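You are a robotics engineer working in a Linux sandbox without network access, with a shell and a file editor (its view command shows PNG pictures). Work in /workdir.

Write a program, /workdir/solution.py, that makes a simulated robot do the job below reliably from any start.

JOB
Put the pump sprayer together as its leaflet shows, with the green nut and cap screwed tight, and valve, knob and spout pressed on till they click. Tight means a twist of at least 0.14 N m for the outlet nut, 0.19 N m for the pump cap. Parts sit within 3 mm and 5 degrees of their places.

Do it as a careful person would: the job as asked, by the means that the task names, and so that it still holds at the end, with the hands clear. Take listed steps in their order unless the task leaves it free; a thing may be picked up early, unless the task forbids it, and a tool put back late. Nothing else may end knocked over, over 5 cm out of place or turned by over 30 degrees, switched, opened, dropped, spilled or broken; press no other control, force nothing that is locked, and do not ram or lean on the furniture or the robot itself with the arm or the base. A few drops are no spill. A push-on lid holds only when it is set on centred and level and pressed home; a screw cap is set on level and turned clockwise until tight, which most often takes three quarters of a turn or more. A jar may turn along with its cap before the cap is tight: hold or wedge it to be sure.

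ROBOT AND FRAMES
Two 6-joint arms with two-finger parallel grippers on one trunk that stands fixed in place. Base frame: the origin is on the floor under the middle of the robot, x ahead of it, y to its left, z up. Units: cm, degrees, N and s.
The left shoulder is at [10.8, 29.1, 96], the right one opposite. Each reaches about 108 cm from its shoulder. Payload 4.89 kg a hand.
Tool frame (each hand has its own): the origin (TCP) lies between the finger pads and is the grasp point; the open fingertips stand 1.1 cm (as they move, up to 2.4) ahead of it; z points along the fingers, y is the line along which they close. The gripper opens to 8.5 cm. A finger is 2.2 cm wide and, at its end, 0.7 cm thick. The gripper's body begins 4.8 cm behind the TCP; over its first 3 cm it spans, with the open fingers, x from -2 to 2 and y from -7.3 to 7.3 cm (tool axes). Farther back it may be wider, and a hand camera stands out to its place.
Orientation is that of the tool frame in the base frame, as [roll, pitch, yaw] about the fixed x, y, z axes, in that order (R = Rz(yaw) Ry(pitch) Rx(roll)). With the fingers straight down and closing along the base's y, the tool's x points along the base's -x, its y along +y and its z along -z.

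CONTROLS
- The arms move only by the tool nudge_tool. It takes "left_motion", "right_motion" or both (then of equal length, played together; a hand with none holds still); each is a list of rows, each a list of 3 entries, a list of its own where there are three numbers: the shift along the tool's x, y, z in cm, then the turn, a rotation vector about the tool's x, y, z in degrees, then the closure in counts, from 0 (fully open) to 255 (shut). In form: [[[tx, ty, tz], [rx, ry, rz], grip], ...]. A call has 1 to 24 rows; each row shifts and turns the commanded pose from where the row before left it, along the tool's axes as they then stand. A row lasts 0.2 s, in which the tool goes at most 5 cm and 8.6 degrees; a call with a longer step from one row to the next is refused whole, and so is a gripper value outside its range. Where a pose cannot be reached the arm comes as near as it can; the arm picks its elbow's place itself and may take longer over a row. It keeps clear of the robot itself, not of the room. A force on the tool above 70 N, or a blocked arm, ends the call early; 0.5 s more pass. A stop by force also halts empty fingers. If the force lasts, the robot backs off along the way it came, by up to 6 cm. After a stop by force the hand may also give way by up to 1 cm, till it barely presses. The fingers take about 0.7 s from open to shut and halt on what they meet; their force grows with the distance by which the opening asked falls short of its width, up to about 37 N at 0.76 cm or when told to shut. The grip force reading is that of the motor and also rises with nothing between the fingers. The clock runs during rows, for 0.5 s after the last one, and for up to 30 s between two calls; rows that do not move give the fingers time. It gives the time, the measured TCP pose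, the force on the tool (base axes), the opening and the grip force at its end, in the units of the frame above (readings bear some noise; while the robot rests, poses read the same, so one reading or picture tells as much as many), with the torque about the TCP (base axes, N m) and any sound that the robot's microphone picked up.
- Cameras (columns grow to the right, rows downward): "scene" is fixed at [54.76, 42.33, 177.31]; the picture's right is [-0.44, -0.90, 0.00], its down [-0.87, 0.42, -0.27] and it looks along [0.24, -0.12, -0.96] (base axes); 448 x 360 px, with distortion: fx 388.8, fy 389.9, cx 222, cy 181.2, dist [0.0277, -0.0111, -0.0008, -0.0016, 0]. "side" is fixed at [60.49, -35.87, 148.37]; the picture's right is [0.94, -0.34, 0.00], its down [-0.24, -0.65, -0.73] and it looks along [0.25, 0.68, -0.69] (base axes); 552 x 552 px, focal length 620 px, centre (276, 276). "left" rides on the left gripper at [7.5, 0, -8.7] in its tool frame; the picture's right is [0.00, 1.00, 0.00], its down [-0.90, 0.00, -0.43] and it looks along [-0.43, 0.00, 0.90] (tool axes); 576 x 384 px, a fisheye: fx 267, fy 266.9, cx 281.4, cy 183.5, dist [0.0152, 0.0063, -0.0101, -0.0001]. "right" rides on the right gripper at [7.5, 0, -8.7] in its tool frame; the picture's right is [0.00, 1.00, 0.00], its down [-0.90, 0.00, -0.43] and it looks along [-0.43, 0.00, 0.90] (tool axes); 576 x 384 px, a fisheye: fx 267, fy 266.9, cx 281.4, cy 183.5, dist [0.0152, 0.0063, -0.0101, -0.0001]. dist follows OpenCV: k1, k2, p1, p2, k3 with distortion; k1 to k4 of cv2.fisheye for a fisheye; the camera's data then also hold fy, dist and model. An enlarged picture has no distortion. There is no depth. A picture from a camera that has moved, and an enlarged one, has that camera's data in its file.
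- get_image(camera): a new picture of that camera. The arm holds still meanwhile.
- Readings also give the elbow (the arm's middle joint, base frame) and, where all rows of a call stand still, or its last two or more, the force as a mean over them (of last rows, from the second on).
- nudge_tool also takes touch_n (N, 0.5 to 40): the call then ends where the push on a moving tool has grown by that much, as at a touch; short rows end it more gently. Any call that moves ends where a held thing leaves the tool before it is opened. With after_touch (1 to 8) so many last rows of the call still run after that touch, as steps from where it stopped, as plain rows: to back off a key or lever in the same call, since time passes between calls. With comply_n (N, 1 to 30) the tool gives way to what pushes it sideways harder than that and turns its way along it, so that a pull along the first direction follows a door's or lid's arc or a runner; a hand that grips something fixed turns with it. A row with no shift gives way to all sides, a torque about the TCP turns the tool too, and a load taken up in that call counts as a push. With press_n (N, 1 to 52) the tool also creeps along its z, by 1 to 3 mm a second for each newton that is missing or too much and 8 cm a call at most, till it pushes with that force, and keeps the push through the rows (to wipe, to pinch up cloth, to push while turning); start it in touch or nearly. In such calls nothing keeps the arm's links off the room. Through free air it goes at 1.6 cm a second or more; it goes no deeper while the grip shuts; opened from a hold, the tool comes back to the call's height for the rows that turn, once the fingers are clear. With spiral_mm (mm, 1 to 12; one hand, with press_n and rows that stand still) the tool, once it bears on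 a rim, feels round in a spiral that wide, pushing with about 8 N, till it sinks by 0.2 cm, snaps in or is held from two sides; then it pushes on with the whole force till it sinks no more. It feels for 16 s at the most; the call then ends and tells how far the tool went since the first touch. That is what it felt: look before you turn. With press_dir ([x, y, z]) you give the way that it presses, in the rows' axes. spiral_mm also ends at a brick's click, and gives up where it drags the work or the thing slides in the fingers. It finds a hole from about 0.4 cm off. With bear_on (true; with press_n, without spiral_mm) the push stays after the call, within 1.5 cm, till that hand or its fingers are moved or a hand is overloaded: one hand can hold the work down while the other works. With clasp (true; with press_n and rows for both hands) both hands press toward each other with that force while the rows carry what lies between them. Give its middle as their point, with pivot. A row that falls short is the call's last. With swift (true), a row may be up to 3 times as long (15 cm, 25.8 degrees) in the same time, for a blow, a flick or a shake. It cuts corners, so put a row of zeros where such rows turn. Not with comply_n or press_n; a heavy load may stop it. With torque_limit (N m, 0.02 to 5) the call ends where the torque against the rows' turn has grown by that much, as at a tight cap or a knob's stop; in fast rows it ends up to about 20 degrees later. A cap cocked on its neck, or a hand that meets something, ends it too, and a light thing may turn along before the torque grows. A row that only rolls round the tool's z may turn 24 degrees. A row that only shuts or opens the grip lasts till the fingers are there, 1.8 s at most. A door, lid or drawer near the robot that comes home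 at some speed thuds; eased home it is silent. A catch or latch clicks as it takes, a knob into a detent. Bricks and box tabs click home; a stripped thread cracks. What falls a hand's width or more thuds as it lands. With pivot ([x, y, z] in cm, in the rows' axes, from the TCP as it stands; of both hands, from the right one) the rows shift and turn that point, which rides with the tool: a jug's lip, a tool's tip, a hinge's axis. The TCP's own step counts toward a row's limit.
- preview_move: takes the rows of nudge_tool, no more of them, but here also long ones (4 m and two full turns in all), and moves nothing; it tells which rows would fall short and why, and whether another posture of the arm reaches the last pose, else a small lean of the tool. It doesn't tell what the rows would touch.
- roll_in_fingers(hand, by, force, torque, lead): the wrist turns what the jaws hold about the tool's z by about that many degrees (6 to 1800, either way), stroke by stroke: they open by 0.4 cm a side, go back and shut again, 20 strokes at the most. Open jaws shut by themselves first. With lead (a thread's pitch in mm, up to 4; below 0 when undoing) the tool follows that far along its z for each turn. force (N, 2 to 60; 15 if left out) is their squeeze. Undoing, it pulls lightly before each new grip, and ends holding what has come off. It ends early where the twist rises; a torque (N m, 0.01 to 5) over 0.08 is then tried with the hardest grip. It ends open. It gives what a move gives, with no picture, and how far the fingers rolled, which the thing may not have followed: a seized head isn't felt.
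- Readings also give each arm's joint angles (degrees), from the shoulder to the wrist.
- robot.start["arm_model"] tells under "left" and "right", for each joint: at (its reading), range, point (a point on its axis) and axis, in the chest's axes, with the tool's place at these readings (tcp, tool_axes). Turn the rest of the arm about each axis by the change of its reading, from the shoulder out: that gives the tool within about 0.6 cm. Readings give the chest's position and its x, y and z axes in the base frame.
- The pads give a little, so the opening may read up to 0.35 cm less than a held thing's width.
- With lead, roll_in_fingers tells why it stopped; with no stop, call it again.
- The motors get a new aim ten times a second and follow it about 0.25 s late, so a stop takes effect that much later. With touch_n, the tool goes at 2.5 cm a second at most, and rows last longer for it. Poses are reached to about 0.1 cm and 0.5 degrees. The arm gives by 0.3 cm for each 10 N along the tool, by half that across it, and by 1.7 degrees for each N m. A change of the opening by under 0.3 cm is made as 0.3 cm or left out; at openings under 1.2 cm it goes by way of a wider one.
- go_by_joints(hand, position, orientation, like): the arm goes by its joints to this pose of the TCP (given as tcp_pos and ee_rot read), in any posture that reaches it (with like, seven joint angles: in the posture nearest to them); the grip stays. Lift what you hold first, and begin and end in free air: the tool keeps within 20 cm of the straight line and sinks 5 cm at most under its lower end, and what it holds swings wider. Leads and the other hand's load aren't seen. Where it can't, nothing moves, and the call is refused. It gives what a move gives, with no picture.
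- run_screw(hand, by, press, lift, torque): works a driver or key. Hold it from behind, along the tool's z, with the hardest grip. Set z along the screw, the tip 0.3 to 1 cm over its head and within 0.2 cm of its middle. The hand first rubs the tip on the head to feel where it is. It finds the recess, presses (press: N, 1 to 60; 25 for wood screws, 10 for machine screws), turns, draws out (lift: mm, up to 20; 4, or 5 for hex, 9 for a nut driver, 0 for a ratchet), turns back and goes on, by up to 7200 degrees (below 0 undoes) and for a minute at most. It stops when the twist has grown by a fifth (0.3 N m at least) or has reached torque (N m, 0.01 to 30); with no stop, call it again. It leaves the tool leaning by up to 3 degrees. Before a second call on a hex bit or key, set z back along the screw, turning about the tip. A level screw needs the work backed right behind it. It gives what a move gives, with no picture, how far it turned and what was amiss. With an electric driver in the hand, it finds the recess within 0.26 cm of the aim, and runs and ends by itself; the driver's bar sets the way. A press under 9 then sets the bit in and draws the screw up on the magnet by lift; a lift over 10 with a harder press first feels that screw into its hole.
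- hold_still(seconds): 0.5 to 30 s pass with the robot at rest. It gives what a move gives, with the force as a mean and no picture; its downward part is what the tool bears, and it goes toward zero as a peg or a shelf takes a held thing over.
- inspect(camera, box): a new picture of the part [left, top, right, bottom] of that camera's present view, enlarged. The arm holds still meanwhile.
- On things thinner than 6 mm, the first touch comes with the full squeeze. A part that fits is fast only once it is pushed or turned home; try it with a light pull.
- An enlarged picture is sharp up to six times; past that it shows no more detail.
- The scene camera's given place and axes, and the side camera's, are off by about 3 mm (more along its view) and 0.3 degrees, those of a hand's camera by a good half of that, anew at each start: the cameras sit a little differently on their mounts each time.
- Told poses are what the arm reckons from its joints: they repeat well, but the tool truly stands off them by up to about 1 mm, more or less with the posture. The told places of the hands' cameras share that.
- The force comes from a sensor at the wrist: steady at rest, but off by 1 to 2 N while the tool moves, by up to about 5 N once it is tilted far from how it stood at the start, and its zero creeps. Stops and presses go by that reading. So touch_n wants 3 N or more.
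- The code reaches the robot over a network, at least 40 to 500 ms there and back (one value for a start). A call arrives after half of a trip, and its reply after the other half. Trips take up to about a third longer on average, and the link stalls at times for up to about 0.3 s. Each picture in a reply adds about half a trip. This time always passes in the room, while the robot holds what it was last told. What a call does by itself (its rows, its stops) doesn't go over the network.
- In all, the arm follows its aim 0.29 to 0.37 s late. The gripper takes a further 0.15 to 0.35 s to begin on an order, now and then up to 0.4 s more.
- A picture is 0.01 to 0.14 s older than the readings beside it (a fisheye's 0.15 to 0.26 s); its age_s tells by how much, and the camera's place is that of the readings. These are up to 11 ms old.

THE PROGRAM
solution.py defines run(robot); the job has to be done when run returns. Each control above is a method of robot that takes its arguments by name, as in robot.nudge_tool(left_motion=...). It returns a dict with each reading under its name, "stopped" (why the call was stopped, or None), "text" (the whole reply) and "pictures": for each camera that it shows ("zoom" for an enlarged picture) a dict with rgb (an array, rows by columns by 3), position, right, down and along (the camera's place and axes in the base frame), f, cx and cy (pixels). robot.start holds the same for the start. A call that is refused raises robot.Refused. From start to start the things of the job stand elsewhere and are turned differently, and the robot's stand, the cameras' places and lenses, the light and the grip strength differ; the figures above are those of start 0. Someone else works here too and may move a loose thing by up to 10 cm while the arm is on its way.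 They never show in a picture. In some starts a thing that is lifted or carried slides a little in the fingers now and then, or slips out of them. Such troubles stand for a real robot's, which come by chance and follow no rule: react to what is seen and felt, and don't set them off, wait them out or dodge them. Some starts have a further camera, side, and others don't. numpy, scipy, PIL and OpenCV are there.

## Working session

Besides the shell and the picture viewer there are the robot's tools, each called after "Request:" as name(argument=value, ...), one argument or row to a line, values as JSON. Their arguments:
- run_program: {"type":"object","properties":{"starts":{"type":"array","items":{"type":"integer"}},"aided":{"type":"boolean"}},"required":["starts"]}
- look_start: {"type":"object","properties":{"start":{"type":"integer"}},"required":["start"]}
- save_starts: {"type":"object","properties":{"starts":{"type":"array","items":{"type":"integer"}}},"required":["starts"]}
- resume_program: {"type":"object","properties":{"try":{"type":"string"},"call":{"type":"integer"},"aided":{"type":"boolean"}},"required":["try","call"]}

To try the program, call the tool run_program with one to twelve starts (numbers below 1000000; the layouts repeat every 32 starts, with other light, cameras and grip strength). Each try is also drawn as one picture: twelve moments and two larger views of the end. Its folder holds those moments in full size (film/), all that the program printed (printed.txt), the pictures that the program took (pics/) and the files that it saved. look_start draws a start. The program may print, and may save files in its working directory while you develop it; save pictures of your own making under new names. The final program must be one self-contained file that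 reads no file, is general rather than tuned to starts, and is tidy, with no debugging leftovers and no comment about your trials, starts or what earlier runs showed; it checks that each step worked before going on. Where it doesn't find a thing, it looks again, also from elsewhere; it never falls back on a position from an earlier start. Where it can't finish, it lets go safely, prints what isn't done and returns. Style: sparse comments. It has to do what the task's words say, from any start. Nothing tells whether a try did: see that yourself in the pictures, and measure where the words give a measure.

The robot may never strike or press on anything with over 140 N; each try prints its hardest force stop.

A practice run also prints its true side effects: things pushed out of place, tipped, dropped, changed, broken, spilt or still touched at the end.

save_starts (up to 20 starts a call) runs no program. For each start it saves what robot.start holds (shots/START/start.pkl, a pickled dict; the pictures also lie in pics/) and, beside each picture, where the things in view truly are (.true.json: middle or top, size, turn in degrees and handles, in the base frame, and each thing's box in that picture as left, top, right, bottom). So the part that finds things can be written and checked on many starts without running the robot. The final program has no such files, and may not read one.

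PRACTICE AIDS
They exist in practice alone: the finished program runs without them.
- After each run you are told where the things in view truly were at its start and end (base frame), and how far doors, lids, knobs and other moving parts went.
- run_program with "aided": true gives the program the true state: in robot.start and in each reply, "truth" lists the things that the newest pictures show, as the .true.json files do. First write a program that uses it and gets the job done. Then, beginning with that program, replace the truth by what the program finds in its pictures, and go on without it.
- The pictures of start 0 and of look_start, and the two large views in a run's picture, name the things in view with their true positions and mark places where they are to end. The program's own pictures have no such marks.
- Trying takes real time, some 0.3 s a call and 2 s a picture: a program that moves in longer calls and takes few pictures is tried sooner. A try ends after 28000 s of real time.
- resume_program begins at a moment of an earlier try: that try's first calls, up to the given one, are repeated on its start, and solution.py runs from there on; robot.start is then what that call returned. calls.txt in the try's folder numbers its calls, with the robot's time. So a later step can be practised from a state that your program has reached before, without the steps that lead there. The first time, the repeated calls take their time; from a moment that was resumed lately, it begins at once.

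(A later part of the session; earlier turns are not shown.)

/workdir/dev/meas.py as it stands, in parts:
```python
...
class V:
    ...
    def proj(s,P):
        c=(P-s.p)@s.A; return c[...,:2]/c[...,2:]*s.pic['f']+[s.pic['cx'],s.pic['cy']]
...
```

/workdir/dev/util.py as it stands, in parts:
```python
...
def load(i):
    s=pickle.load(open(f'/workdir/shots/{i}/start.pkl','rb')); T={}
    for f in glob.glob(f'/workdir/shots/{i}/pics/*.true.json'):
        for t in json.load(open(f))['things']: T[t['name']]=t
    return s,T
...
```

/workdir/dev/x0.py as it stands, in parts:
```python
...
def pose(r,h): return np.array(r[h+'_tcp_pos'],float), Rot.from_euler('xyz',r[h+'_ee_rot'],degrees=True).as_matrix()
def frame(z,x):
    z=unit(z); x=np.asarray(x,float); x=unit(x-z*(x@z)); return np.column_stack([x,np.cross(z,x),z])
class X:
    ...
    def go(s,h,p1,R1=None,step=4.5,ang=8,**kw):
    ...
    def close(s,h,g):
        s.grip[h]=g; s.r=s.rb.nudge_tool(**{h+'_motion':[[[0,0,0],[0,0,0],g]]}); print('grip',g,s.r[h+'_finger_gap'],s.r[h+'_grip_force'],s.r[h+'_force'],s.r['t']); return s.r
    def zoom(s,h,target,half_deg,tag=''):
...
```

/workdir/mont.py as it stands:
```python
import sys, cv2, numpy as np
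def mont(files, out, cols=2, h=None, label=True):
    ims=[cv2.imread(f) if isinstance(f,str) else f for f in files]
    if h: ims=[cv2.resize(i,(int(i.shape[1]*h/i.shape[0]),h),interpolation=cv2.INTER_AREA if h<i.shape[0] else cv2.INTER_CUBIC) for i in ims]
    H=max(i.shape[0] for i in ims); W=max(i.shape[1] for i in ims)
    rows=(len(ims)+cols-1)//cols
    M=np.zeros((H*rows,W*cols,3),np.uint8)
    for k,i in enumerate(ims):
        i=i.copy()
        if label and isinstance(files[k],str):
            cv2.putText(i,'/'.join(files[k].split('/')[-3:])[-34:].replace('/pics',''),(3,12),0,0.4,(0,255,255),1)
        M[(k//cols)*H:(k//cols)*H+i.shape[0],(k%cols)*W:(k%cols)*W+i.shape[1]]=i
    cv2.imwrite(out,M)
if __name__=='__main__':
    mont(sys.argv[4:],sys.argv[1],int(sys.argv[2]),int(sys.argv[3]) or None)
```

View /workdir/tmp/a.png

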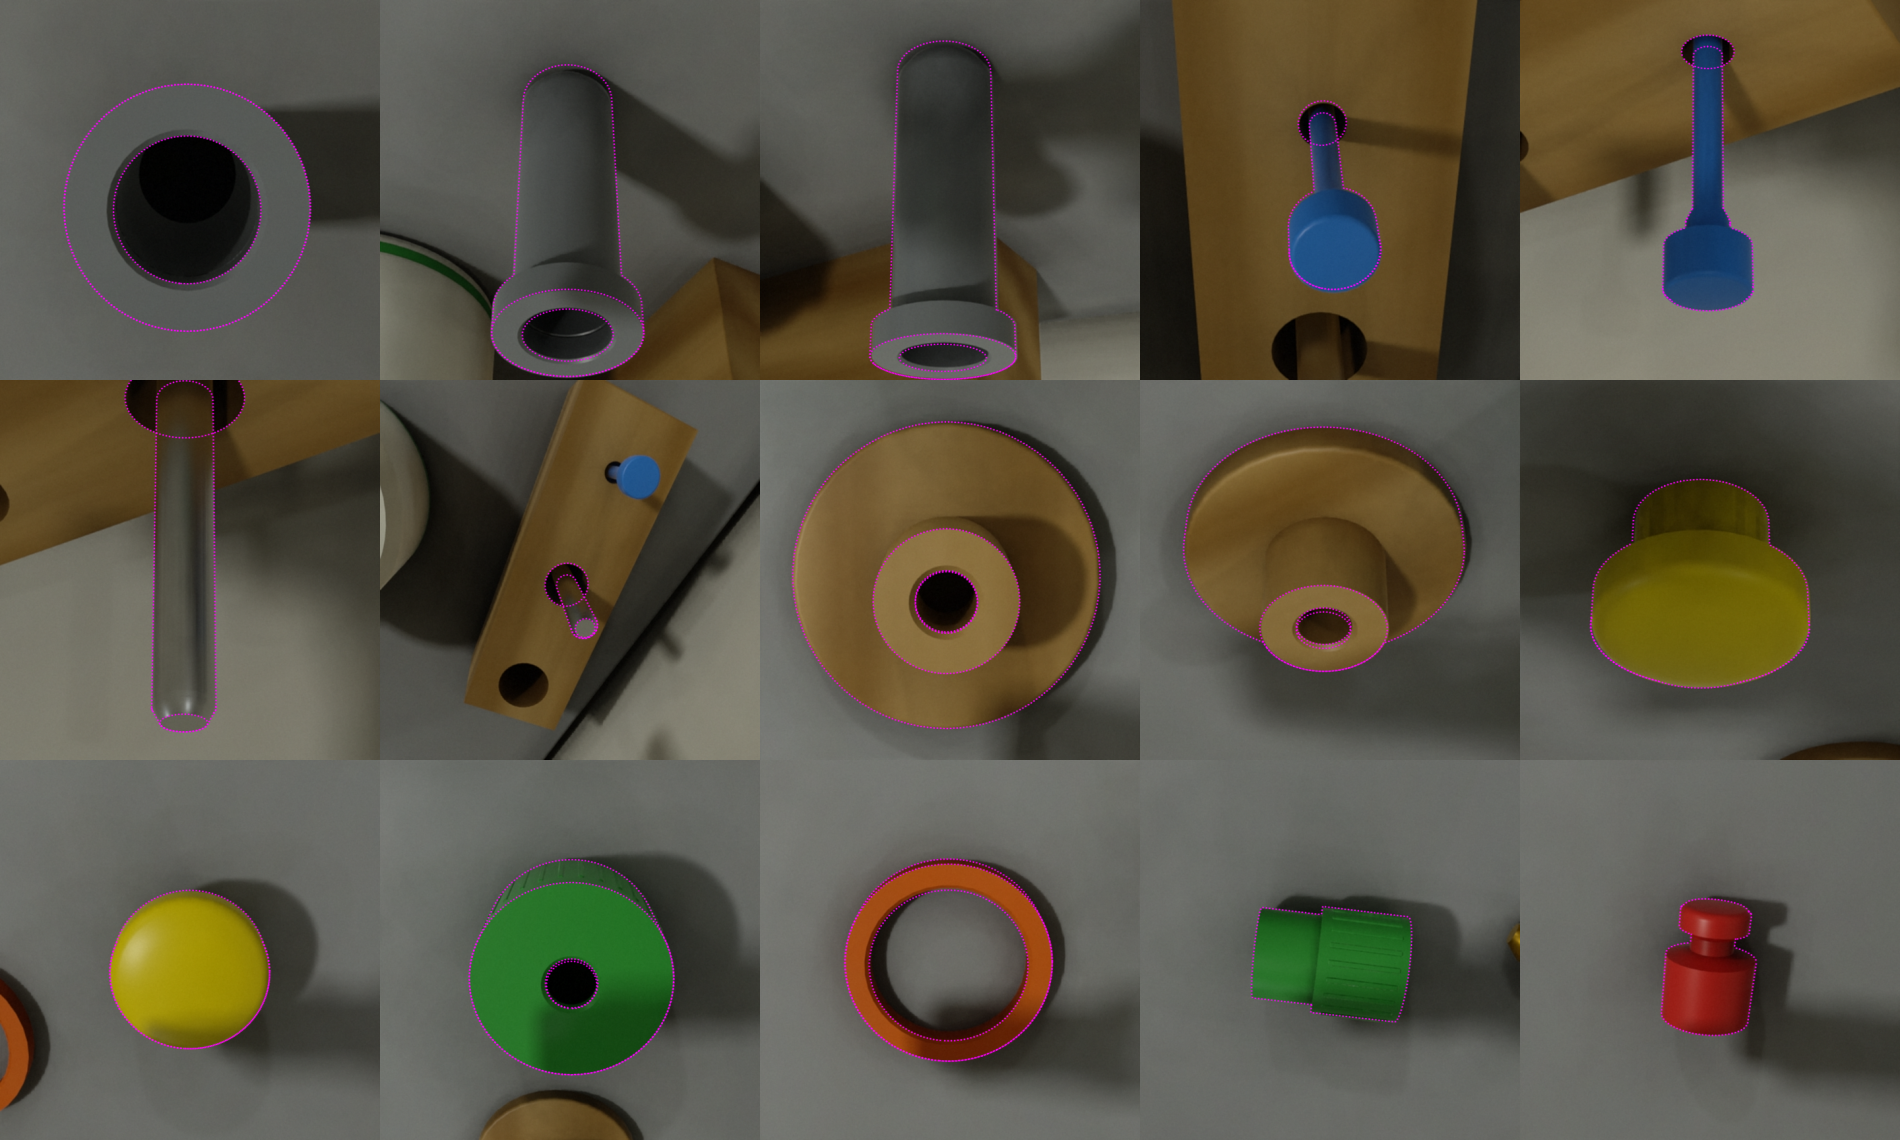

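```bash
cd /workdir; cat dev/x0.py > solution.py; cat >> solution.py <<'EOF'
def run(robot):
    x=X(robot); T={t['name']:t for t in robot.start['truth']}
    h='left'
    R0=frame([0,0,-1],[-1,0,0])
    x.go('right',[50,-25,105])
    x.go(h,[60,22,104],R0)
    # right camera looks horizontally at the left hand
    Rc=frame([0,1,0],[0,0,1])@Rot.from_euler('y',25.4,degrees=True).as_matrix()
    x.go('right',np.array([60,-22,112])-Rc@[7.5,0,-8.7],Rc)
    def shot(tag,half=14):
        x.r=robot.hold_still(seconds=.5); p,R=pose(x.r,h); z=x.zoom('right',p+[0,0,8],half,tag); x.shots[-1]=(tag,z,p,R,x.r['left_finger_gap'])
    shot('side')
    x.go(h,[60,22,104],frame([0,0,-1],[0,1,0]))
    for g in (0,100,170,255):
        x.close(h,g); shot('g%d'%g); r=robot.get_image(camera='left'); x.shots.append(('own',r['pictures']['left'],*pose(x.r,h),x.r['left_finger_gap']))
    x.go('right',[50,-25,105],R0)
    x.go(h,[71,36,90],R0)
    x.go(h,[88,16,90],R0)
    for g in (255,200,150,100,50):
        x.close(h,g); x.go(h,[88,16,75.3],R0)
        x.go(h,[88,16,72.5],R0,step=.15,touch_n=4)
        x.r=robot.hold_still(seconds=.5); print('TOUCH',g,x.r['left_finger_gap'],x.r['left_tcp_pos'],x.r['left_force'])
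        x.go(h,[88,16,76],R0)
    x.go(h,[88,16,90],R0)
    def nud(d,r=(0,0,0),n=0):
        x.r=robot.nudge_tool(left_motion=[[list(d),list(r),x.grip[h]]]+[[[0,0,0],[0,0,0],x.grip[h]]]*n); print('N',d,r,x.r['t'],x.r['left_tcp_pos'],x.r['left_ee_rot'])
    nud((0,0,0)); nud((0,0,0),n=5)
    for i in range(5): nud((.03,0,0))
    for i in range(5): nud((-.03,0,0))
    for i in range(4): nud((0,.05,0))
    for i in range(4): nud((0,0,0),(.1,0,0))
    for i in range(4): nud((0,0,0),(0,-.1,0))
    t=time.time(); time.sleep(2); print('sleep real',time.time()-t); nud((0,0,0))
    for g in (0,40,80,120,160,200,210,220,230,240,255): x.close(h,g)
    pickle.dump(x.shots,open('shots.pkl','wb'))
EOF
```

```text
(no output)
```

Request:
run_program(
  starts=[8],
  aided=true,
)

```text
start 8: the program ran to its end; ended at 109 s after 87 calls; force stops 0; side effects: carton leaflet was pushed out of place; picture: runs/005_start8/film.png
truly, at the start (base frame, cm): sprayer tank middle [83.3, 43.7, 78.5], turned -21.0 degrees; suction tube middle [70.1, 58.2, 79.1], turned -79.0 degrees; sealing ring middle [79.8, 8.7, 72.4], turned -6.0 degrees; pump barrel middle [64.9, 44.3, 76.9], turned -150.0 degrees; pump plunger middle [76.4, 59.5, 80.0], turned -79.0 degrees; outlet nut middle [62.8, 11.7, 73.4], turned -7.0 degrees; safety valve middle [85.6, 26.4, 73.2], turned 175.0 degrees; pump cap middle [64.5, 29.8, 73.5], turned 96.0 degrees; pump knob middle [76.9, 16.4, 73.5], turned 87.0 degrees; spray spout middle [62.5, 19.7, 72.9], turned 50.0 degrees; parts block middle [76.2, 59.5, 75.7], turned -79.0 degrees
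truly, at the end (base frame, cm): sprayer tank middle [83.3, 43.7, 78.5], turned -21.0 degrees; suction tube middle [70.1, 58.2, 79.1], turned -79.0 degrees; sealing ring middle [79.8, 8.7, 72.4], turned -6.0 degrees; pump barrel middle [64.9, 44.3, 76.9], turned -150.0 degrees; pump plunger middle [76.4, 59.5, 80.0], turned -79.0 degrees; outlet nut middle [62.8, 11.7, 73.4], turned -7.0 degrees; safety valve middle [85.6, 26.4, 73.2], turned 175.0 degrees; pump cap middle [64.5, 29.8, 73.5], turned 96.0 degrees; pump knob middle [76.9, 16.4, 73.5], turned 87.0 degrees; spray spout middle [62.5, 19.7, 72.9], turned 50.0 degrees; spout rest middle [72.2, 29.3, 73.2], turned -90.0 degrees; sprayer leaflet middle [112.4, 31.9, 85.3], turned -86.0 degrees; blue tape gun middle [111.6, -13.2, 74.9], turned -170.0 degrees
go left 1 err [0.02 0.01 0.01] 0.41 None F [0.3, 0.1, 0.2] q [8.6, 64.8, 0.0, 45.7, 110.2, 89.8, 8.6] t 66.9 real 0.77
go left 4 err [-0.01 -0.13  0.02] 0.2 None F [0.2, 0.3, 0.5] q [8.8, 58.1, 0.0, 38.1, 96.1, 90.2, 8.8] t 68.4 real 0.87
N (0, 0, 0) (0, 0, 0) 69.3 [88.0, 15.87, 90.02] [179.8, 0.0, 180.0]
N (0, 0, 0) (0, 0, 0) 71.2 [88.0, 15.86, 90.02] [179.8, 0.0, 180.0]
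N (0.03, 0, 0) (0, 0, 0) 72.1 [88.0, 15.86, 90.02] [179.8, 0.0, 180.0]
N (0.03, 0, 0) (0, 0, 0) 73.0 [87.94, 15.88, 90.02] [179.8, 0.0, 180.0]
N (0.03, 0, 0) (0, 0, 0) 73.9 [87.94, 15.89, 90.01] [179.8, 0.0, 180.0]
N (0.03, 0, 0) (0, 0, 0) 74.8 [87.94, 15.89, 90.01] [179.8, 0.0, 180.0]
N (0.03, 0, 0) (0, 0, 0) 75.7 [87.85, 15.89, 90.03] [179.8, 0.0, 180.0]
N (-0.03, 0, 0) (0, 0, 0) 76.6 [87.85, 15.9, 90.03] [179.8, 0.0, 180.0]
N (-0.03, 0, 0) (0, 0, 0) 77.5 [87.96, 15.88, 90.01] [179.8, 0.0, 180.0]
N (-0.03, 0, 0) (0, 0, 0) 78.4 [87.96, 15.88, 90.01] [179.8, 0.0, 180.0]
N (-0.03, 0, 0) (0, 0, 0) 79.3 [87.96, 15.88, 90.01] [179.8, 0.0, 180.0]
N (-0.03, 0, 0) (0, 0, 0) 80.2 [88.03, 15.88, 90.01] [179.8, 0.0, 180.0]
N (0, 0.05, 0) (0, 0, 0) 81.1 [88.05, 15.89, 90.0] [179.8, 0.0, 180.0]
N (0, 0.05, 0) (0, 0, 0) 82.0 [88.04, 15.99, 90.03] [179.8, 0.0, 180.0]
N (0, 0.05, 0) (0, 0, 0) 82.9 [88.03, 15.98, 90.03] [179.8, 0.0, 180.0]
N (0, 0.05, 0) (0, 0, 0) 83.8 [88.02, 16.1, 90.03] [179.8, 0.0, 180.0]
N (0, 0, 0) (0.1, 0, 0) 84.7 [88.01, 16.09, 90.03] [179.8, 0.0, 180.0]
N (0, 0, 0) (0.1, 0, 0) 85.6 [88.01, 16.09, 90.03] [179.8, 0.0, 180.0]
N (0, 0, 0) (0.1, 0, 0) 86.5 [88.01, 16.09, 90.02] [-179.8, 0.0, -180.0]
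N (0, 0, 0) (0.1, 0, 0) 87.4 [88.01, 16.1, 90.03] [-179.7, 0.0, -180.0]
N (0, 0, 0) (0, -0.1, 0) 88.3 [88.01, 16.1, 90.03] [-179.7, 0.0, -180.0]
N (0, 0, 0) (0, -0.1, 0) 89.2 [88.01, 16.1, 90.03] [-179.7, 0.0, -180.0]
N (0, 0, 0) (0, -0.1, 0) 90.1 [87.99, 16.1, 90.04] [-179.8, 0.5, 180.0]
N (0, 0, 0) (0, -0.1, 0) 91.0 [88.0, 16.1, 90.03] [-179.8, 0.5, 180.0]
sleep real 2.0001518726348877
N (0, 0, 0) (0, 0, 0) 93.9 [88.0, 16.1, 90.03] [-179.8, 0.5, 180.0]
grip 0 8.46 0.1 [0.6, -0.5, 0.4] 95.2
grip 40 7.22 0.0 [0.8, -0.7, 0.4] 96.5
grip 80 5.89 0.1 [0.7, -0.5, 0.4] 97.8
grip 120 4.49 0.0 [0.6, -0.8, 0.6] 99.1
grip 160 3.2 0.1 [0.7, -0.8, 0.4] 100.4
grip 200 1.79 0.0 [0.8, -0.7, 0.5] 101.7
grip 210 1.48 0.1 [0.7, -0.8, 0.3] 103.2
grip 220 1.21 0.1 [0.8, -0.7, 0.5] 104.7
grip 230 0.82 0.1 [0.7, -0.7, 0.4] 106.2
grip 240 0.55 0.1 [0.7, -0.9, 0.3] 107.8
grip 255 0.0 33.6 [0.5, -0.8, 0.5] 109.1
```

```bash
cd /workdir; d=$(ls -d runs/*|tail -1); grep -v "^zoom" $d/printed.txt | cut -c1-220 | sed 's/ q \[.*\] t/ t/'; python3 mont.py tmp/a.png 3 0 $d/pics/*_zoom.png $(ls $d/pics/*_left.png | tail -4)
```

```text
go right 5 err [-0.02  0.03  0.  ] 0.22 None F [-0.2, 0.2, 0.1] t 1.7 real 1.23
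go left 7 err [ 0.    0.   -0.03] 0.1 None F [-0.4, 0.8, 0.9] t 4.0 real 1.65
go right 17 err [ 0.24 -0.2   0.14] 0.92 stopped in row 17 (right hand): the arm was blocked (forearm on something outside); the commanded pose is now the measured one F [1.8, -1.0, -4.5] q [-4.7, 48.1, 0.0, 78.5, -42.4,
go left 12 err [ 0.01  0.   -0.01] 0.17 None F [0.3, 0.1, 1.0] t 12.6 real 2.45
grip 0 8.5 0.1 [0.1, 0.0, 0.9] 13.5
grip 100 5.23 0.1 [0.4, 0.3, 0.9] 16.4
grip 170 2.85 0.1 [0.4, 0.3, 1.1] 19.0
grip 255 0.0 30.7 [0.3, 0.4, 1.1] 21.8
go right 17 err [-0.02 -0.02  0.02] 0.2 None F [0.2, -0.5, -0.1] t 27.2 real 3.46
go left 12 err [0.03 0.05 0.11] 0.22 None F [-0.2, -0.2, 1.4] t 30.4 real 3.67
go left 6 err [-0.13 -0.1  -0.08] 0.0 None F [-0.1, 0.6, 0.8] t 32.4 real 1.45
grip 255 0.0 30.3 [0.1, 0.3, 0.7] 33.3
go left 4 err [ 0.02  0.   -0.01] 0.41 None F [0.3, 0.4, 1.7] t 34.8 real 1.41
go left 19 err [0.01 0.04 1.87] 0.4 stopped in row 9 (left hand): the force on the tool changed by as much as was asked; the commanded pose now lies on the row's line, as far along as the tool got F [0.3, -0.3, 1.1] q [8
TOUCH 255 0.0 [88.01, 16.05, 74.37] [0.4, 0.0, 0.9]
go left 1 err [0.   0.03 0.  ] 0.0 None F [0.5, -0.2, 0.5] t 39.1 real 1.27
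grip 200 1.79 0.1 [0.8, -0.3, 0.2] 40.6
go left 1 err [ 0.01 -0.04 -0.02] 0.0 None F [0.6, -0.1, 0.0] t 41.5 real 0.84
go left 19 err [ 0.02 -0.06  1.89] 0.0 stopped in row 8 (left hand): the force on the tool changed by as much as was asked; the commanded pose now lies on the row's line, as far along as the tool got F [0.4, 0.3, 1.3] q 
TOUCH 200 1.79 [88.02, 15.94, 74.39] [0.6, 0.5, 0.6]
go left 1 err [ 0.01  0.07 -0.06] 0.0 None F [0.2, 0.3, 0.0] t 45.7 real 0.64
grip 150 3.47 0.1 [0.4, 0.2, 0.0] 47.0
go left 1 err [-0.03 -0.03  0.01] 0.0 None F [-0.1, 0.1, 0.5] t 47.9 real 0.69
go left 19 err [ 0.01 -0.02  1.77] 0.0 stopped in row 9 (left hand): the force on the tool changed by as much as was asked; the commanded pose now lies on the row's line, as far along as the tool got F [0.2, 0.4, 1.5] q 
TOUCH 150 3.47 [88.01, 15.98, 74.27] [0.3, -0.1, 0.7]
go left 1 err [-0.01 -0.01 -0.06] 0.1 None F [1.1, 0.4, 0.1] t 52.3 real 0.64
grip 100 5.19 0.1 [1.0, 0.5, 0.3] 53.6
go left 1 err [-0.05  0.    0.03] 0.0 None F [0.2, -0.5, 0.9] t 54.5 real 0.62
go left 19 err [0.   0.03 1.52] 0.1 stopped in row 11 (left hand): the force on the tool changed by as much as was asked; the commanded pose now lies on the row's line, as far along as the tool got F [0.4, 0.5, 1.4] q [8
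TOUCH 100 5.19 [88.0, 16.02, 74.02] [0.8, 0.2, 0.9]
go left 1 err [-0.02  0.01  0.01] 0.1 None F [0.0, 0.6, -0.1] t 59.2 real 0.74
grip 50 6.86 0.0 [0.1, 0.7, 0.2] 60.5
go left 1 err [-0.03  0.01 -0.02] 0.0 None F [1.0, 0.5, 0.9] t 61.4 real 0.85
go left 19 err [-0.04  0.03  1.09] 0.14 stopped in row 15 (left hand): the force on the tool changed by as much as was asked; the commanded pose now lies on the row's line, as far along as the tool got F [0.9, 0.8, 1.6] 
TOUCH 50 6.86 [87.96, 16.02, 73.6] [0.9, 0.6, 1.0]
go left 1 err [0.02 0.01 0.01] 0.41 None F [0.3, 0.1, 0.2] t 66.9 real 0.77
go left 4 err [-0.01 -0.13  0.02] 0.2 None F [0.2, 0.3, 0.5] t 68.4 real 0.87
N (0, 0, 0) (0, 0, 0) 69.3 [88.0, 15.87, 90.02] [179.8, 0.0, 180.0]
N (0, 0, 0) (0, 0, 0) 71.2 [88.0, 15.86, 90.02] [179.8, 0.0, 180.0]
N (0.03, 0, 0) (0, 0, 0) 72.1 [88.0, 15.86, 90.02] [179.8, 0.0, 180.0]
N (0.03, 0, 0) (0, 0, 0) 73.0 [87.94, 15.88, 90.02] [179.8, 0.0, 180.0]
N (0.03, 0, 0) (0, 0, 0) 73.9 [87.94, 15.89, 90.01] [179.8, 0.0, 180.0]
N (0.03, 0, 0) (0, 0, 0) 74.8 [87.94, 15.89, 90.01] [179.8, 0.0, 180.0]
N (0.03, 0, 0) (0, 0, 0) 75.7 [87.85, 15.89, 90.03] [179.8, 0.0, 180.0]
N (-0.03, 0, 0) (0, 0, 0) 76.6 [87.85, 15.9, 90.03] [179.8, 0.0, 180.0]
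N (-0.03, 0, 0) (0, 0, 0) 77.5 [87.96, 15.88, 90.01] [179.8, 0.0, 180.0]
N (-0.03, 0, 0) (0, 0, 0) 78.4 [87.96, 15.88, 90.01] [179.8, 0.0, 180.0]
N (-0.03, 0, 0) (0, 0, 0) 79.3 [87.96, 15.88, 90.01] [179.8, 0.0, 180.0]
N (-0.03, 0, 0) (0, 0, 0) 80.2 [88.03, 15.88, 90.01] [179.8, 0.0, 180.0]
N (0, 0.05, 0) (0, 0, 0) 81.1 [88.05, 15.89, 90.0] [179.8, 0.0, 180.0]
N (0, 0.05, 0) (0, 0, 0) 82.0 [88.04, 15.99, 90.03] [179.8, 0.0, 180.0]
N (0, 0.05, 0) (0, 0, 0) 82.9 [88.03, 15.98, 90.03] [179.8, 0.0, 180.0]
N (0, 0.05, 0) (0, 0, 0) 83.8 [88.02, 16.1, 90.03] [179.8, 0.0, 180.0]
N (0, 0, 0) (0.1, 0, 0) 84.7 [88.01, 16.09, 90.03] [179.8, 0.0, 180.0]
N (0, 0, 0) (0.1, 0, 0) 85.6 [88.01, 16.09, 90.03] [179.8, 0.0, 180.0]
N (0, 0, 0) (0.1, 0, 0) 86.5 [88.01, 16.09, 90.02] [-179.8, 0.0, -180.0]
N (0, 0, 0) (0.1, 0, 0) 87.4 [88.01, 16.1, 90.03] [-179.7, 0.0, -180.0]
N (0, 0, 0) (0, -0.1, 0) 88.3 [88.01, 16.1, 90.03] [-179.7, 0.0, -180.0]
N (0, 0, 0) (0, -0.1, 0) 89.2 [88.01, 16.1, 90.03] [-179.7, 0.0, -180.0]
N (0, 0, 0) (0, -0.1, 0) 90.1 [87.99, 16.1, 90.04] [-179.8, 0.5, 180.0]
N (0, 0, 0) (0, -0.1, 0) 91.0 [88.0, 16.1, 90.03] [-179.8, 0.5, 180.0]
sleep real 2.0001518726348877
N (0, 0, 0) (0, 0, 0) 93.9 [88.0, 16.1, 90.03] [-179.8, 0.5, 180.0]
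grip 0 8.46 0.1 [0.6, -0.5, 0.4] 95.2
grip 40 7.22 0.0 [0.8, -0.7, 0.4] 96.5
grip 80 5.89 0.1 [0.7, -0.5, 0.4] 97.8
grip 120 4.49 0.0 [0.6, -0.8, 0.6] 99.1
grip 160 3.2 0.1 [0.7, -0.8, 0.4] 100.4
grip 200 1.79 0.0 [0.8, -0.7, 0.5] 101.7
grip 210 1.48 0.1 [0.7, -0.8, 0.3] 103.2
grip 220 1.21 0.1 [0.8, -0.7, 0.5] 104.7
grip 230 0.82 0.1 [0.7, -0.7, 0.4] 106.2
grip 240 0.55 0.1 [0.7, -0.9, 0.3] 107.8
grip 255 0.0 33.6 [0.5, -0.8, 0.5] 109.1
```

View /workdir/tmp/a.png

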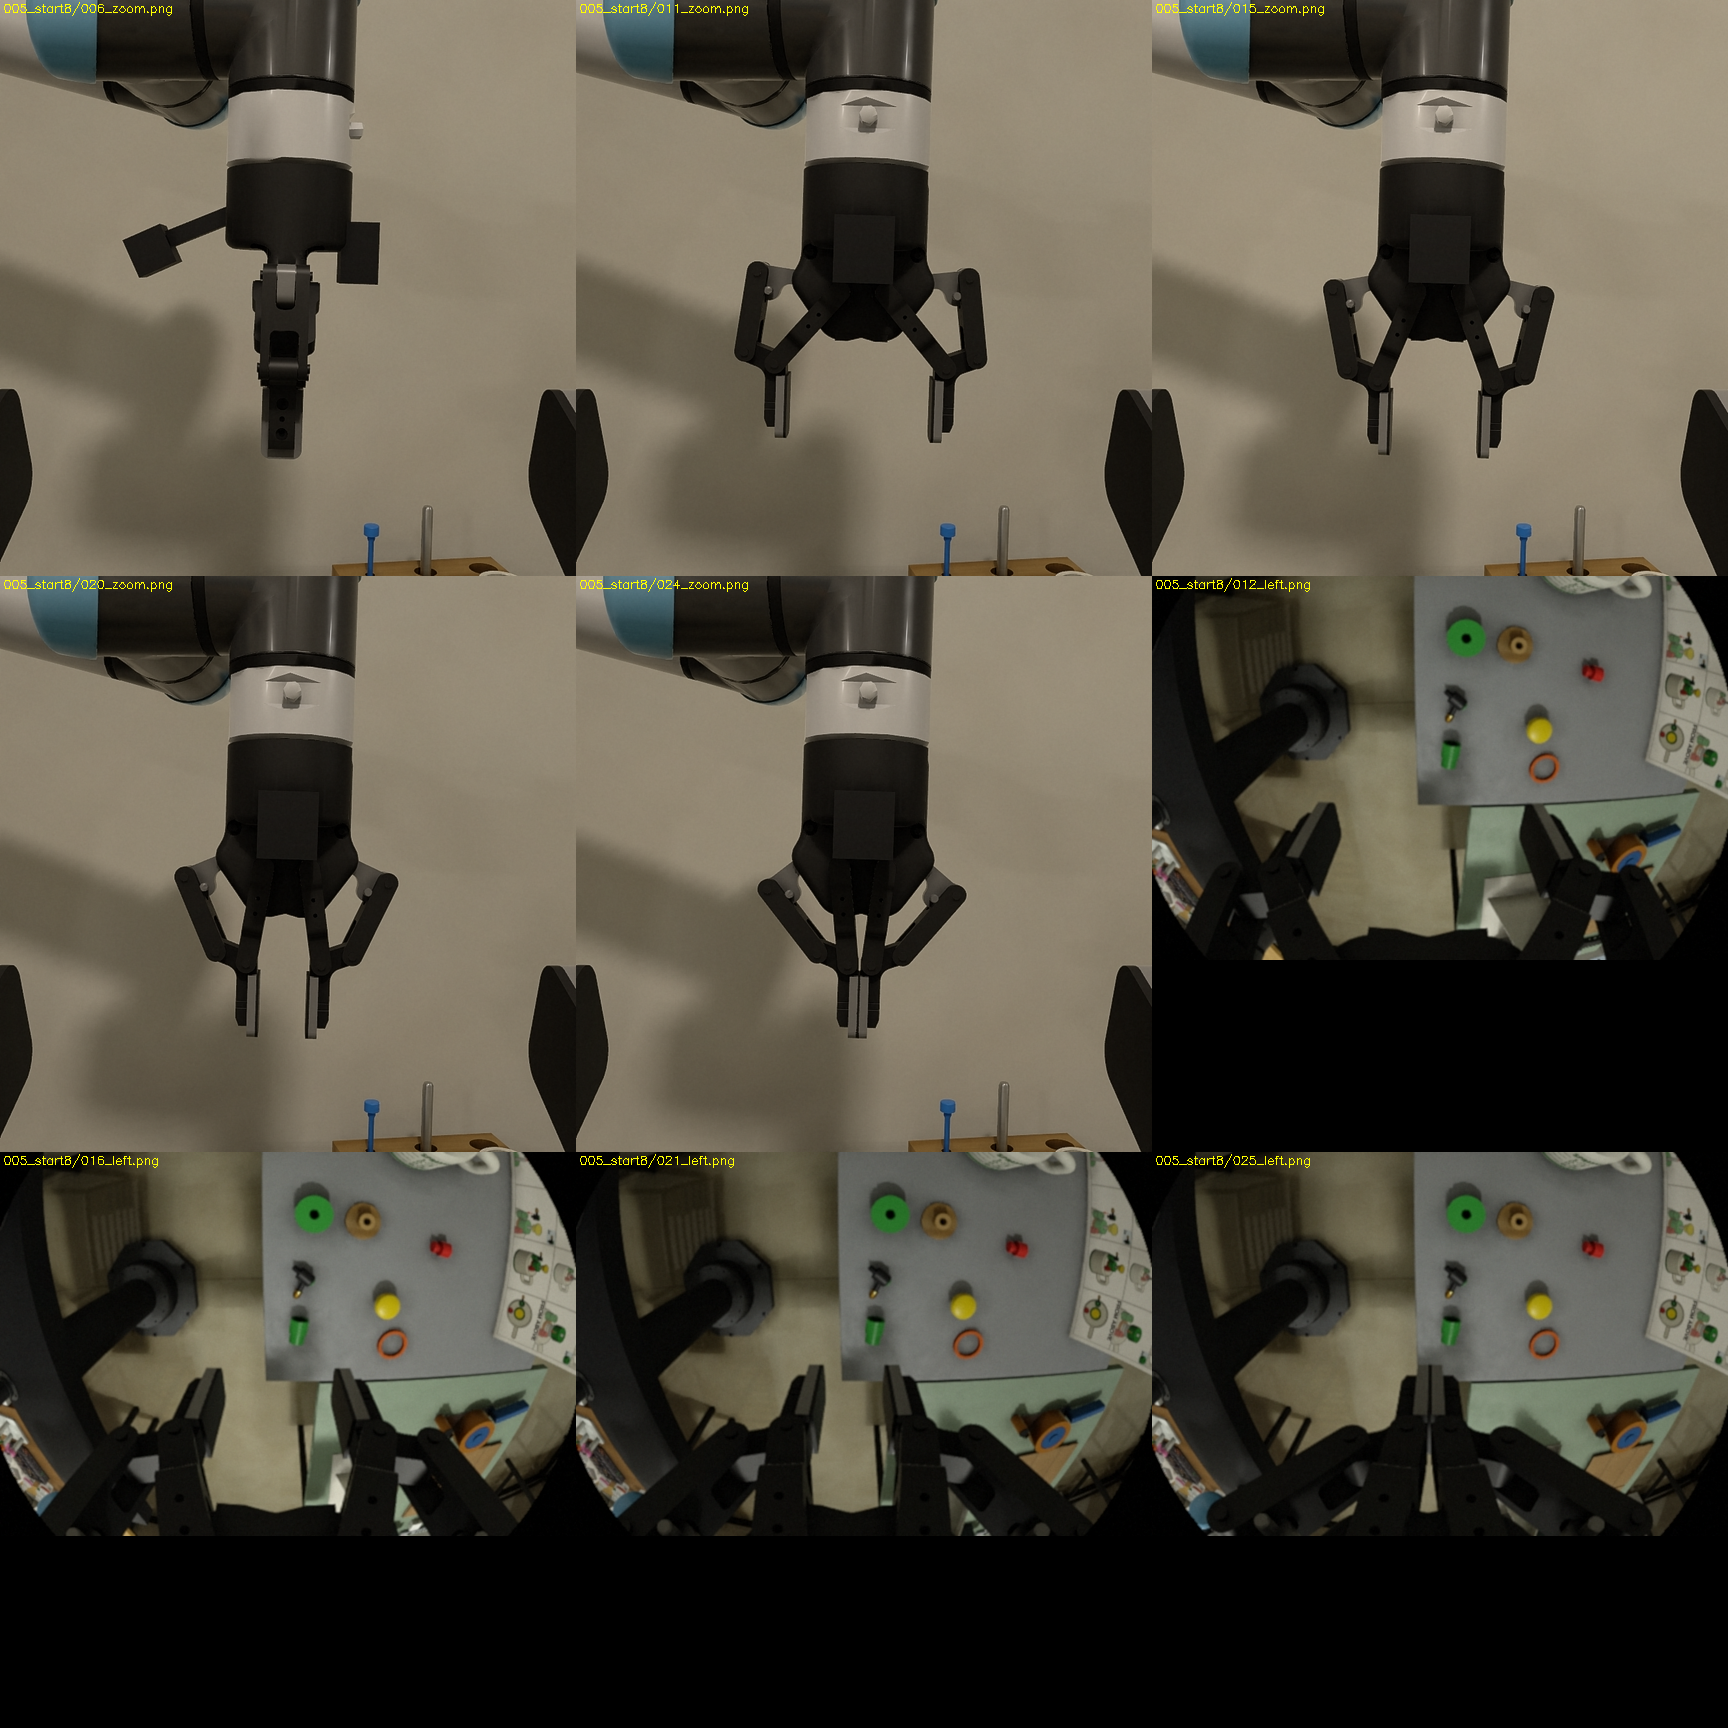

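```bash
cd /workdir; cat > tmp/t.py <<'EOF'
import sys; sys.path[:0]=['/workdir','/workdir/dev']
from meas import *; from mont import mont
sh=pickle.load(open('runs/005_start8/shots.pkl','rb')); sh=[s for s in sh if s[0]!='own']
ims=[]
for k in (0,1,3):
    tag,z,p,R,g=sh[k]; v=V(z); u,w=np.meshgrid(np.arange(-14,14,.05),np.arange(-28,5,.05))
    P=p+(R[:,0 if k==0 else 1])*u[...,None]+R[:,2]*w[...,None]; uv=v.proj(P).astype(np.float32)
    im=cv2.remap(z['rgb'][...,::-1].copy(),uv[...,0],uv[...,1],cv2.INTER_CUBIC); im=np.clip(255*(im/180.)**.7,0,255).astype(np.uint8)
    for a in range(-28,15,2):
        cv2.line(im,((a+14)*20,0),((a+14)*20,660),(255,200,0),1); cv2.putText(im,str(a),((a+14)*20,650),0,.35,(0,0,255))
        cv2.line(im,(0,(a+28)*20),(560,(a+28)*20),(255,200,0),1); cv2.putText(im,str(a),(0,(a+28)*20),0,.35,(0,0,255))
    ims.append(im)
mont(ims,'tmp/a.png',3)
EOF
python3 tmp/t.py
cat dev/x0.py > solution.py; cat >> solution.py <<'EOF'
def run(robot):
    x=X(robot); h='left'
    R0=frame([0,0,-1],[-1,0,0])
    x.go(h,[75,30,100],frame([0.02,0.01,-1],[-1,0.6,0]))
    def nud(d,r=(0,0,0),n=0):
        x.r=robot.nudge_tool(left_motion=[[list(d),list(r),x.grip[h]]]); return x.r['left_tcp_pos'],x.r['left_ee_rot']
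    for d,r in (((.02,0,0),(0,0,0)),((0,0,.02),(0,0,0)),((0,0,0),(0.1,0,0)),((0,0,0),(0,0,.1))):
        print(d,r)
        for s in (1,-1):
            for i in range(12): print(s,*nud(np.array(d)*s,np.array(r)*s),x.r['left_joint angles'])
EOF
```

```text
(no output)
```

Request:
run_program(
  starts=[8],
)

```text
start 8: the program ran to its end; ended at 89 s after 97 calls; force stops 0; side effects: none; picture: runs/006_start8/film.png
truly, at the start (base frame, cm): sprayer tank middle [83.3, 43.7, 78.5], turned -21.0 degrees; suction tube middle [70.1, 58.2, 79.1], turned -79.0 degrees; sealing ring middle [79.8, 8.7, 72.4], turned -6.0 degrees; pump barrel middle [64.9, 44.3, 76.9], turned -150.0 degrees; pump plunger middle [76.4, 59.5, 80.0], turned -79.0 degrees; outlet nut middle [62.8, 11.7, 73.4], turned -7.0 degrees; safety valve middle [85.6, 26.4, 73.2], turned 175.0 degrees; pump cap middle [64.5, 29.8, 73.5], turned 96.0 degrees; pump knob middle [76.9, 16.4, 73.5], turned 87.0 degrees; spray spout middle [62.5, 19.7, 72.9], turned 50.0 degrees; parts block middle [76.2, 59.5, 75.7], turned -79.0 degrees
truly, at the end (base frame, cm): sprayer tank middle [83.3, 43.7, 78.5], turned -21.0 degrees; suction tube middle [70.1, 58.2, 79.1], turned -79.0 degrees; sealing ring middle [79.8, 8.7, 72.4], turned -6.0 degrees; pump barrel middle [64.9, 44.3, 76.9], turned -150.0 degrees; pump plunger middle [76.4, 59.5, 80.0], turned -79.0 degrees; outlet nut middle [62.8, 11.7, 73.4], turned -7.0 degrees; safety valve middle [85.6, 26.4, 73.2], turned 175.0 degrees; pump cap middle [64.5, 29.8, 73.5], turned 96.0 degrees; pump knob middle [76.9, 16.4, 73.5], turned 87.0 degrees; spray spout middle [62.5, 19.7, 72.9], turned 50.0 degrees; spout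 rest middle [72.2, 29.3, 73.2], turned -90.0 degrees; parts block middle [76.2, 59.5, 75.7], turned -79.0 degrees; sprayer leaflet middle [112.4, 31.9, 85.3], turned -86.0 degrees
5.0, 104.3, 90.3, -31.9]
-1 [74.97, 30.06, 99.92] [179.1, 0.7, 149.2] [-1.1, 28.4, 0.0, 75.5, 105.1, 90.4, -31.8]
-1 [74.97, 30.06, 99.9] [179.1, 0.7, 149.2] [-1.1, 28.4, 0.0, 75.5, 105.1, 90.4, -31.8]
-1 [74.97, 30.06, 99.9] [179.1, 0.7, 149.2] [-1.1, 28.4, 0.0, 75.5, 105.1, 90.4, -31.8]
-1 [74.97, 30.06, 99.9] [179.1, 0.7, 149.2] [-1.1, 28.4, 0.0, 75.5, 105.1, 90.4, -31.8]
(0, 0, 0) (0, 0, 0.1)
1 [74.97, 30.06, 99.9] [179.1, 0.7, 149.2] [-1.1, 28.4, 0.0, 75.5, 105.1, 90.4, -31.8]
1 [74.97, 30.06, 99.9] [178.7, 0.4, 148.7] [-0.9, 28.5, 0.0, 75.4, 105.0, 90.9, -32.2]
1 [74.97, 30.05, 99.9] [178.7, 0.4, 148.7] [-0.9, 28.5, 0.0, 75.4, 105.0, 90.9, -32.2]
1 [74.97, 30.05, 99.9] [178.7, 0.4, 148.7] [-0.9, 28.5, 0.0, 75.4, 105.0, 90.9, -32.2]
1 [74.97, 30.05, 99.9] [178.7, 0.4, 148.7] [-0.9, 28.5, 0.0, 75.4, 105.0, 90.9, -32.2]
1 [74.97, 30.05, 99.9] [178.7, 0.4, 148.7] [-0.9, 28.5, 0.0, 75.4, 105.0, 90.9, -32.2]
1 [74.97, 30.05, 99.9] [178.7, 0.4, 148.2] [-0.9, 28.5, 0.0, 75.4, 105.0, 90.8, -32.7]
1 [74.97, 30.05, 99.9] [178.7, 0.4, 148.2] [-0.9, 28.5, 0.0, 75.4, 105.0, 90.8, -32.7]
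1 [74.97, 30.05, 99.9] [178.7, 0.4, 148.2] [-0.9, 28.5, 0.0, 75.4, 105.0, 90.8, -32.7]
1 [74.97, 30.05, 99.9] [178.7, 0.4, 148.2] [-0.9, 28.5, 0.0, 75.4, 105.0, 90.8, -32.7]
1 [74.97, 30.05, 99.9] [178.7, 0.4, 148.2] [-0.9, 28.5, 0.0, 75.4, 105.0, 90.8, -32.7]
1 [74.97, 30.05, 99.9] [178.7, 0.4, 147.8] [-0.9, 28.5, 0.0, 75.4, 105.0, 90.8, -33.2]
-1 [74.97, 30.05, 99.9] [178.7, 0.4, 147.7] [-0.9, 28.5, 0.0, 75.4, 105.0, 90.8, -33.2]
-1 [74.97, 30.05, 99.9] [178.7, 0.4, 147.7] [-0.9, 28.5, 0.0, 75.4, 105.0, 90.8, -33.2]
-1 [74.97, 30.05, 99.9] [178.7, 0.4, 148.2] [-0.9, 28.5, 0.0, 75.4, 105.0, 90.8, -32.7]
-1 [74.97, 30.05, 99.9] [178.7, 0.4, 148.2] [-0.9, 28.5, 0.0, 75.4, 105.0, 90.8, -32.7]
-1 [74.97, 30.05, 99.9] [178.7, 0.4, 148.2] [-0.9, 28.5, 0.0, 75.4, 105.0, 90.8, -32.7]
-1 [74.97, 30.05, 99.9] [178.7, 0.4, 148.2] [-0.9, 28.5, 0.0, 75.4, 105.0, 90.8, -32.7]
-1 [74.97, 30.05, 99.9] [178.7, 0.4, 148.2] [-0.9, 28.5, 0.0, 75.4, 105.0, 90.8, -32.7]
-1 [74.97, 30.05, 99.9] [178.7, 0.4, 148.8] [-0.9, 28.5, 0.0, 75.4, 105.0, 90.9, -32.2]
-1 [74.97, 30.05, 99.9] [178.7, 0.4, 148.7] [-0.9, 28.5, 0.0, 75.4, 105.0, 90.9, -32.2]
-1 [74.97, 30.05, 99.9] [178.7, 0.4, 148.7] [-0.9, 28.5, 0.0, 75.4, 105.0, 90.9, -32.2]
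-1 [74.97, 30.05, 99.9] [178.7, 0.4, 148.7] [-0.9, 28.5, 0.0, 75.4, 105.0, 90.9, -32.2]
-1 [74.97, 30.05, 99.9] [178.7, 0.4, 148.7] [-0.9, 28.5, 0.0, 75.4, 105.0, 90.9, -32.2]
```

```bash
cd /workdir; d=$(ls -d runs/*|tail -1); cut -d']' -f1,2 $d/printed.txt | head -54 | paste - - 
```

```text
go left 8 err [-0.01  0.04 -0.11] 0.48 None F [-0.5, 0.5, 0.7	(0.02, 0, 0) (0, 0, 0)
1 [74.98, 30.06, 99.88] [178.7, 0.4, 149.2	1 [74.98, 30.06, 99.87] [178.7, 0.4, 149.2
1 [74.98, 30.06, 99.87] [178.7, 0.4, 149.2	1 [74.88, 30.03, 99.91] [178.7, 0.5, 149.2
1 [74.87, 30.03, 99.89] [178.7, 0.4, 149.2	1 [74.87, 30.03, 99.9] [178.7, 0.4, 149.2
1 [74.88, 30.13, 99.9] [178.7, 0.4, 149.2	1 [74.88, 30.13, 99.9] [178.7, 0.4, 149.2
1 [74.88, 30.13, 99.9] [178.7, 0.4, 149.2	1 [74.88, 30.13, 99.9] [178.7, 0.4, 149.2
1 [74.77, 30.12, 99.92] [178.7, 0.5, 149.2	1 [74.76, 30.12, 99.91] [178.7, 0.4, 149.2
-1 [74.76, 30.12, 99.91] [178.7, 0.4, 149.2	-1 [74.76, 30.12, 99.91] [178.7, 0.4, 149.2
-1 [74.86, 30.14, 99.89] [178.7, 0.4, 149.2	-1 [74.86, 30.14, 99.91] [178.7, 0.4, 149.2
-1 [74.86, 30.14, 99.9] [178.7, 0.4, 149.2	-1 [74.86, 30.14, 99.9] [178.7, 0.4, 149.2
-1 [74.86, 30.14, 99.9] [178.7, 0.4, 149.2	-1 [74.86, 30.14, 99.9] [178.7, 0.4, 149.2
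-1 [74.96, 30.05, 99.89] [178.7, 0.4, 149.2	-1 [74.96, 30.05, 99.91] [178.7, 0.4, 149.2
-1 [74.96, 30.05, 99.9] [178.7, 0.4, 149.2	-1 [74.96, 30.05, 99.9] [178.7, 0.4, 149.2
(0, 0, 0.02) (0, 0, 0)	1 [74.96, 30.05, 99.9] [178.7, 0.4, 149.2
1 [74.96, 30.05, 99.9] [178.7, 0.4, 149.2	1 [74.96, 30.05, 99.9] [178.7, 0.4, 149.2
1 [74.96, 30.05, 99.9] [178.7, 0.4, 149.2	1 [74.96, 30.05, 99.9] [178.7, 0.4, 149.2
1 [74.99, 30.07, 99.81] [178.7, 0.4, 149.2	1 [74.99, 30.07, 99.82] [178.7, 0.4, 149.2
1 [74.99, 30.07, 99.81] [178.7, 0.4, 149.2	1 [74.99, 30.07, 99.82] [178.7, 0.4, 149.2
1 [74.99, 30.07, 99.82] [178.7, 0.4, 149.2	1 [74.96, 30.04, 99.7] [178.7, 0.4, 149.2
1 [74.96, 30.04, 99.71] [178.7, 0.4, 149.2	-1 [74.96, 30.04, 99.71] [178.7, 0.4, 149.2
-1 [74.96, 30.04, 99.71] [178.7, 0.4, 149.2	-1 [74.96, 30.04, 99.7] [178.7, 0.4, 149.2
-1 [74.95, 30.06, 99.79] [178.7, 0.4, 149.2	-1 [74.96, 30.07, 99.78] [178.7, 0.4, 149.2
-1 [74.96, 30.07, 99.79] [178.7, 0.4, 149.2	-1 [74.96, 30.07, 99.78] [178.7, 0.4, 149.2
-1 [74.96, 30.07, 99.78] [178.7, 0.4, 149.2	-1 [74.98, 30.05, 99.9] [178.7, 0.4, 149.2
-1 [74.98, 30.05, 99.89] [178.7, 0.4, 149.2	-1 [74.98, 30.05, 99.9] [178.7, 0.4, 149.2
-1 [74.98, 30.05, 99.89] [178.7, 0.4, 149.2	(0, 0, 0) (0.1, 0, 0)
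1 [74.98, 30.05, 99.89] [178.7, 0.4, 149.2	1 [74.98, 30.05, 99.9] [179.1, 0.7, 149.2
```

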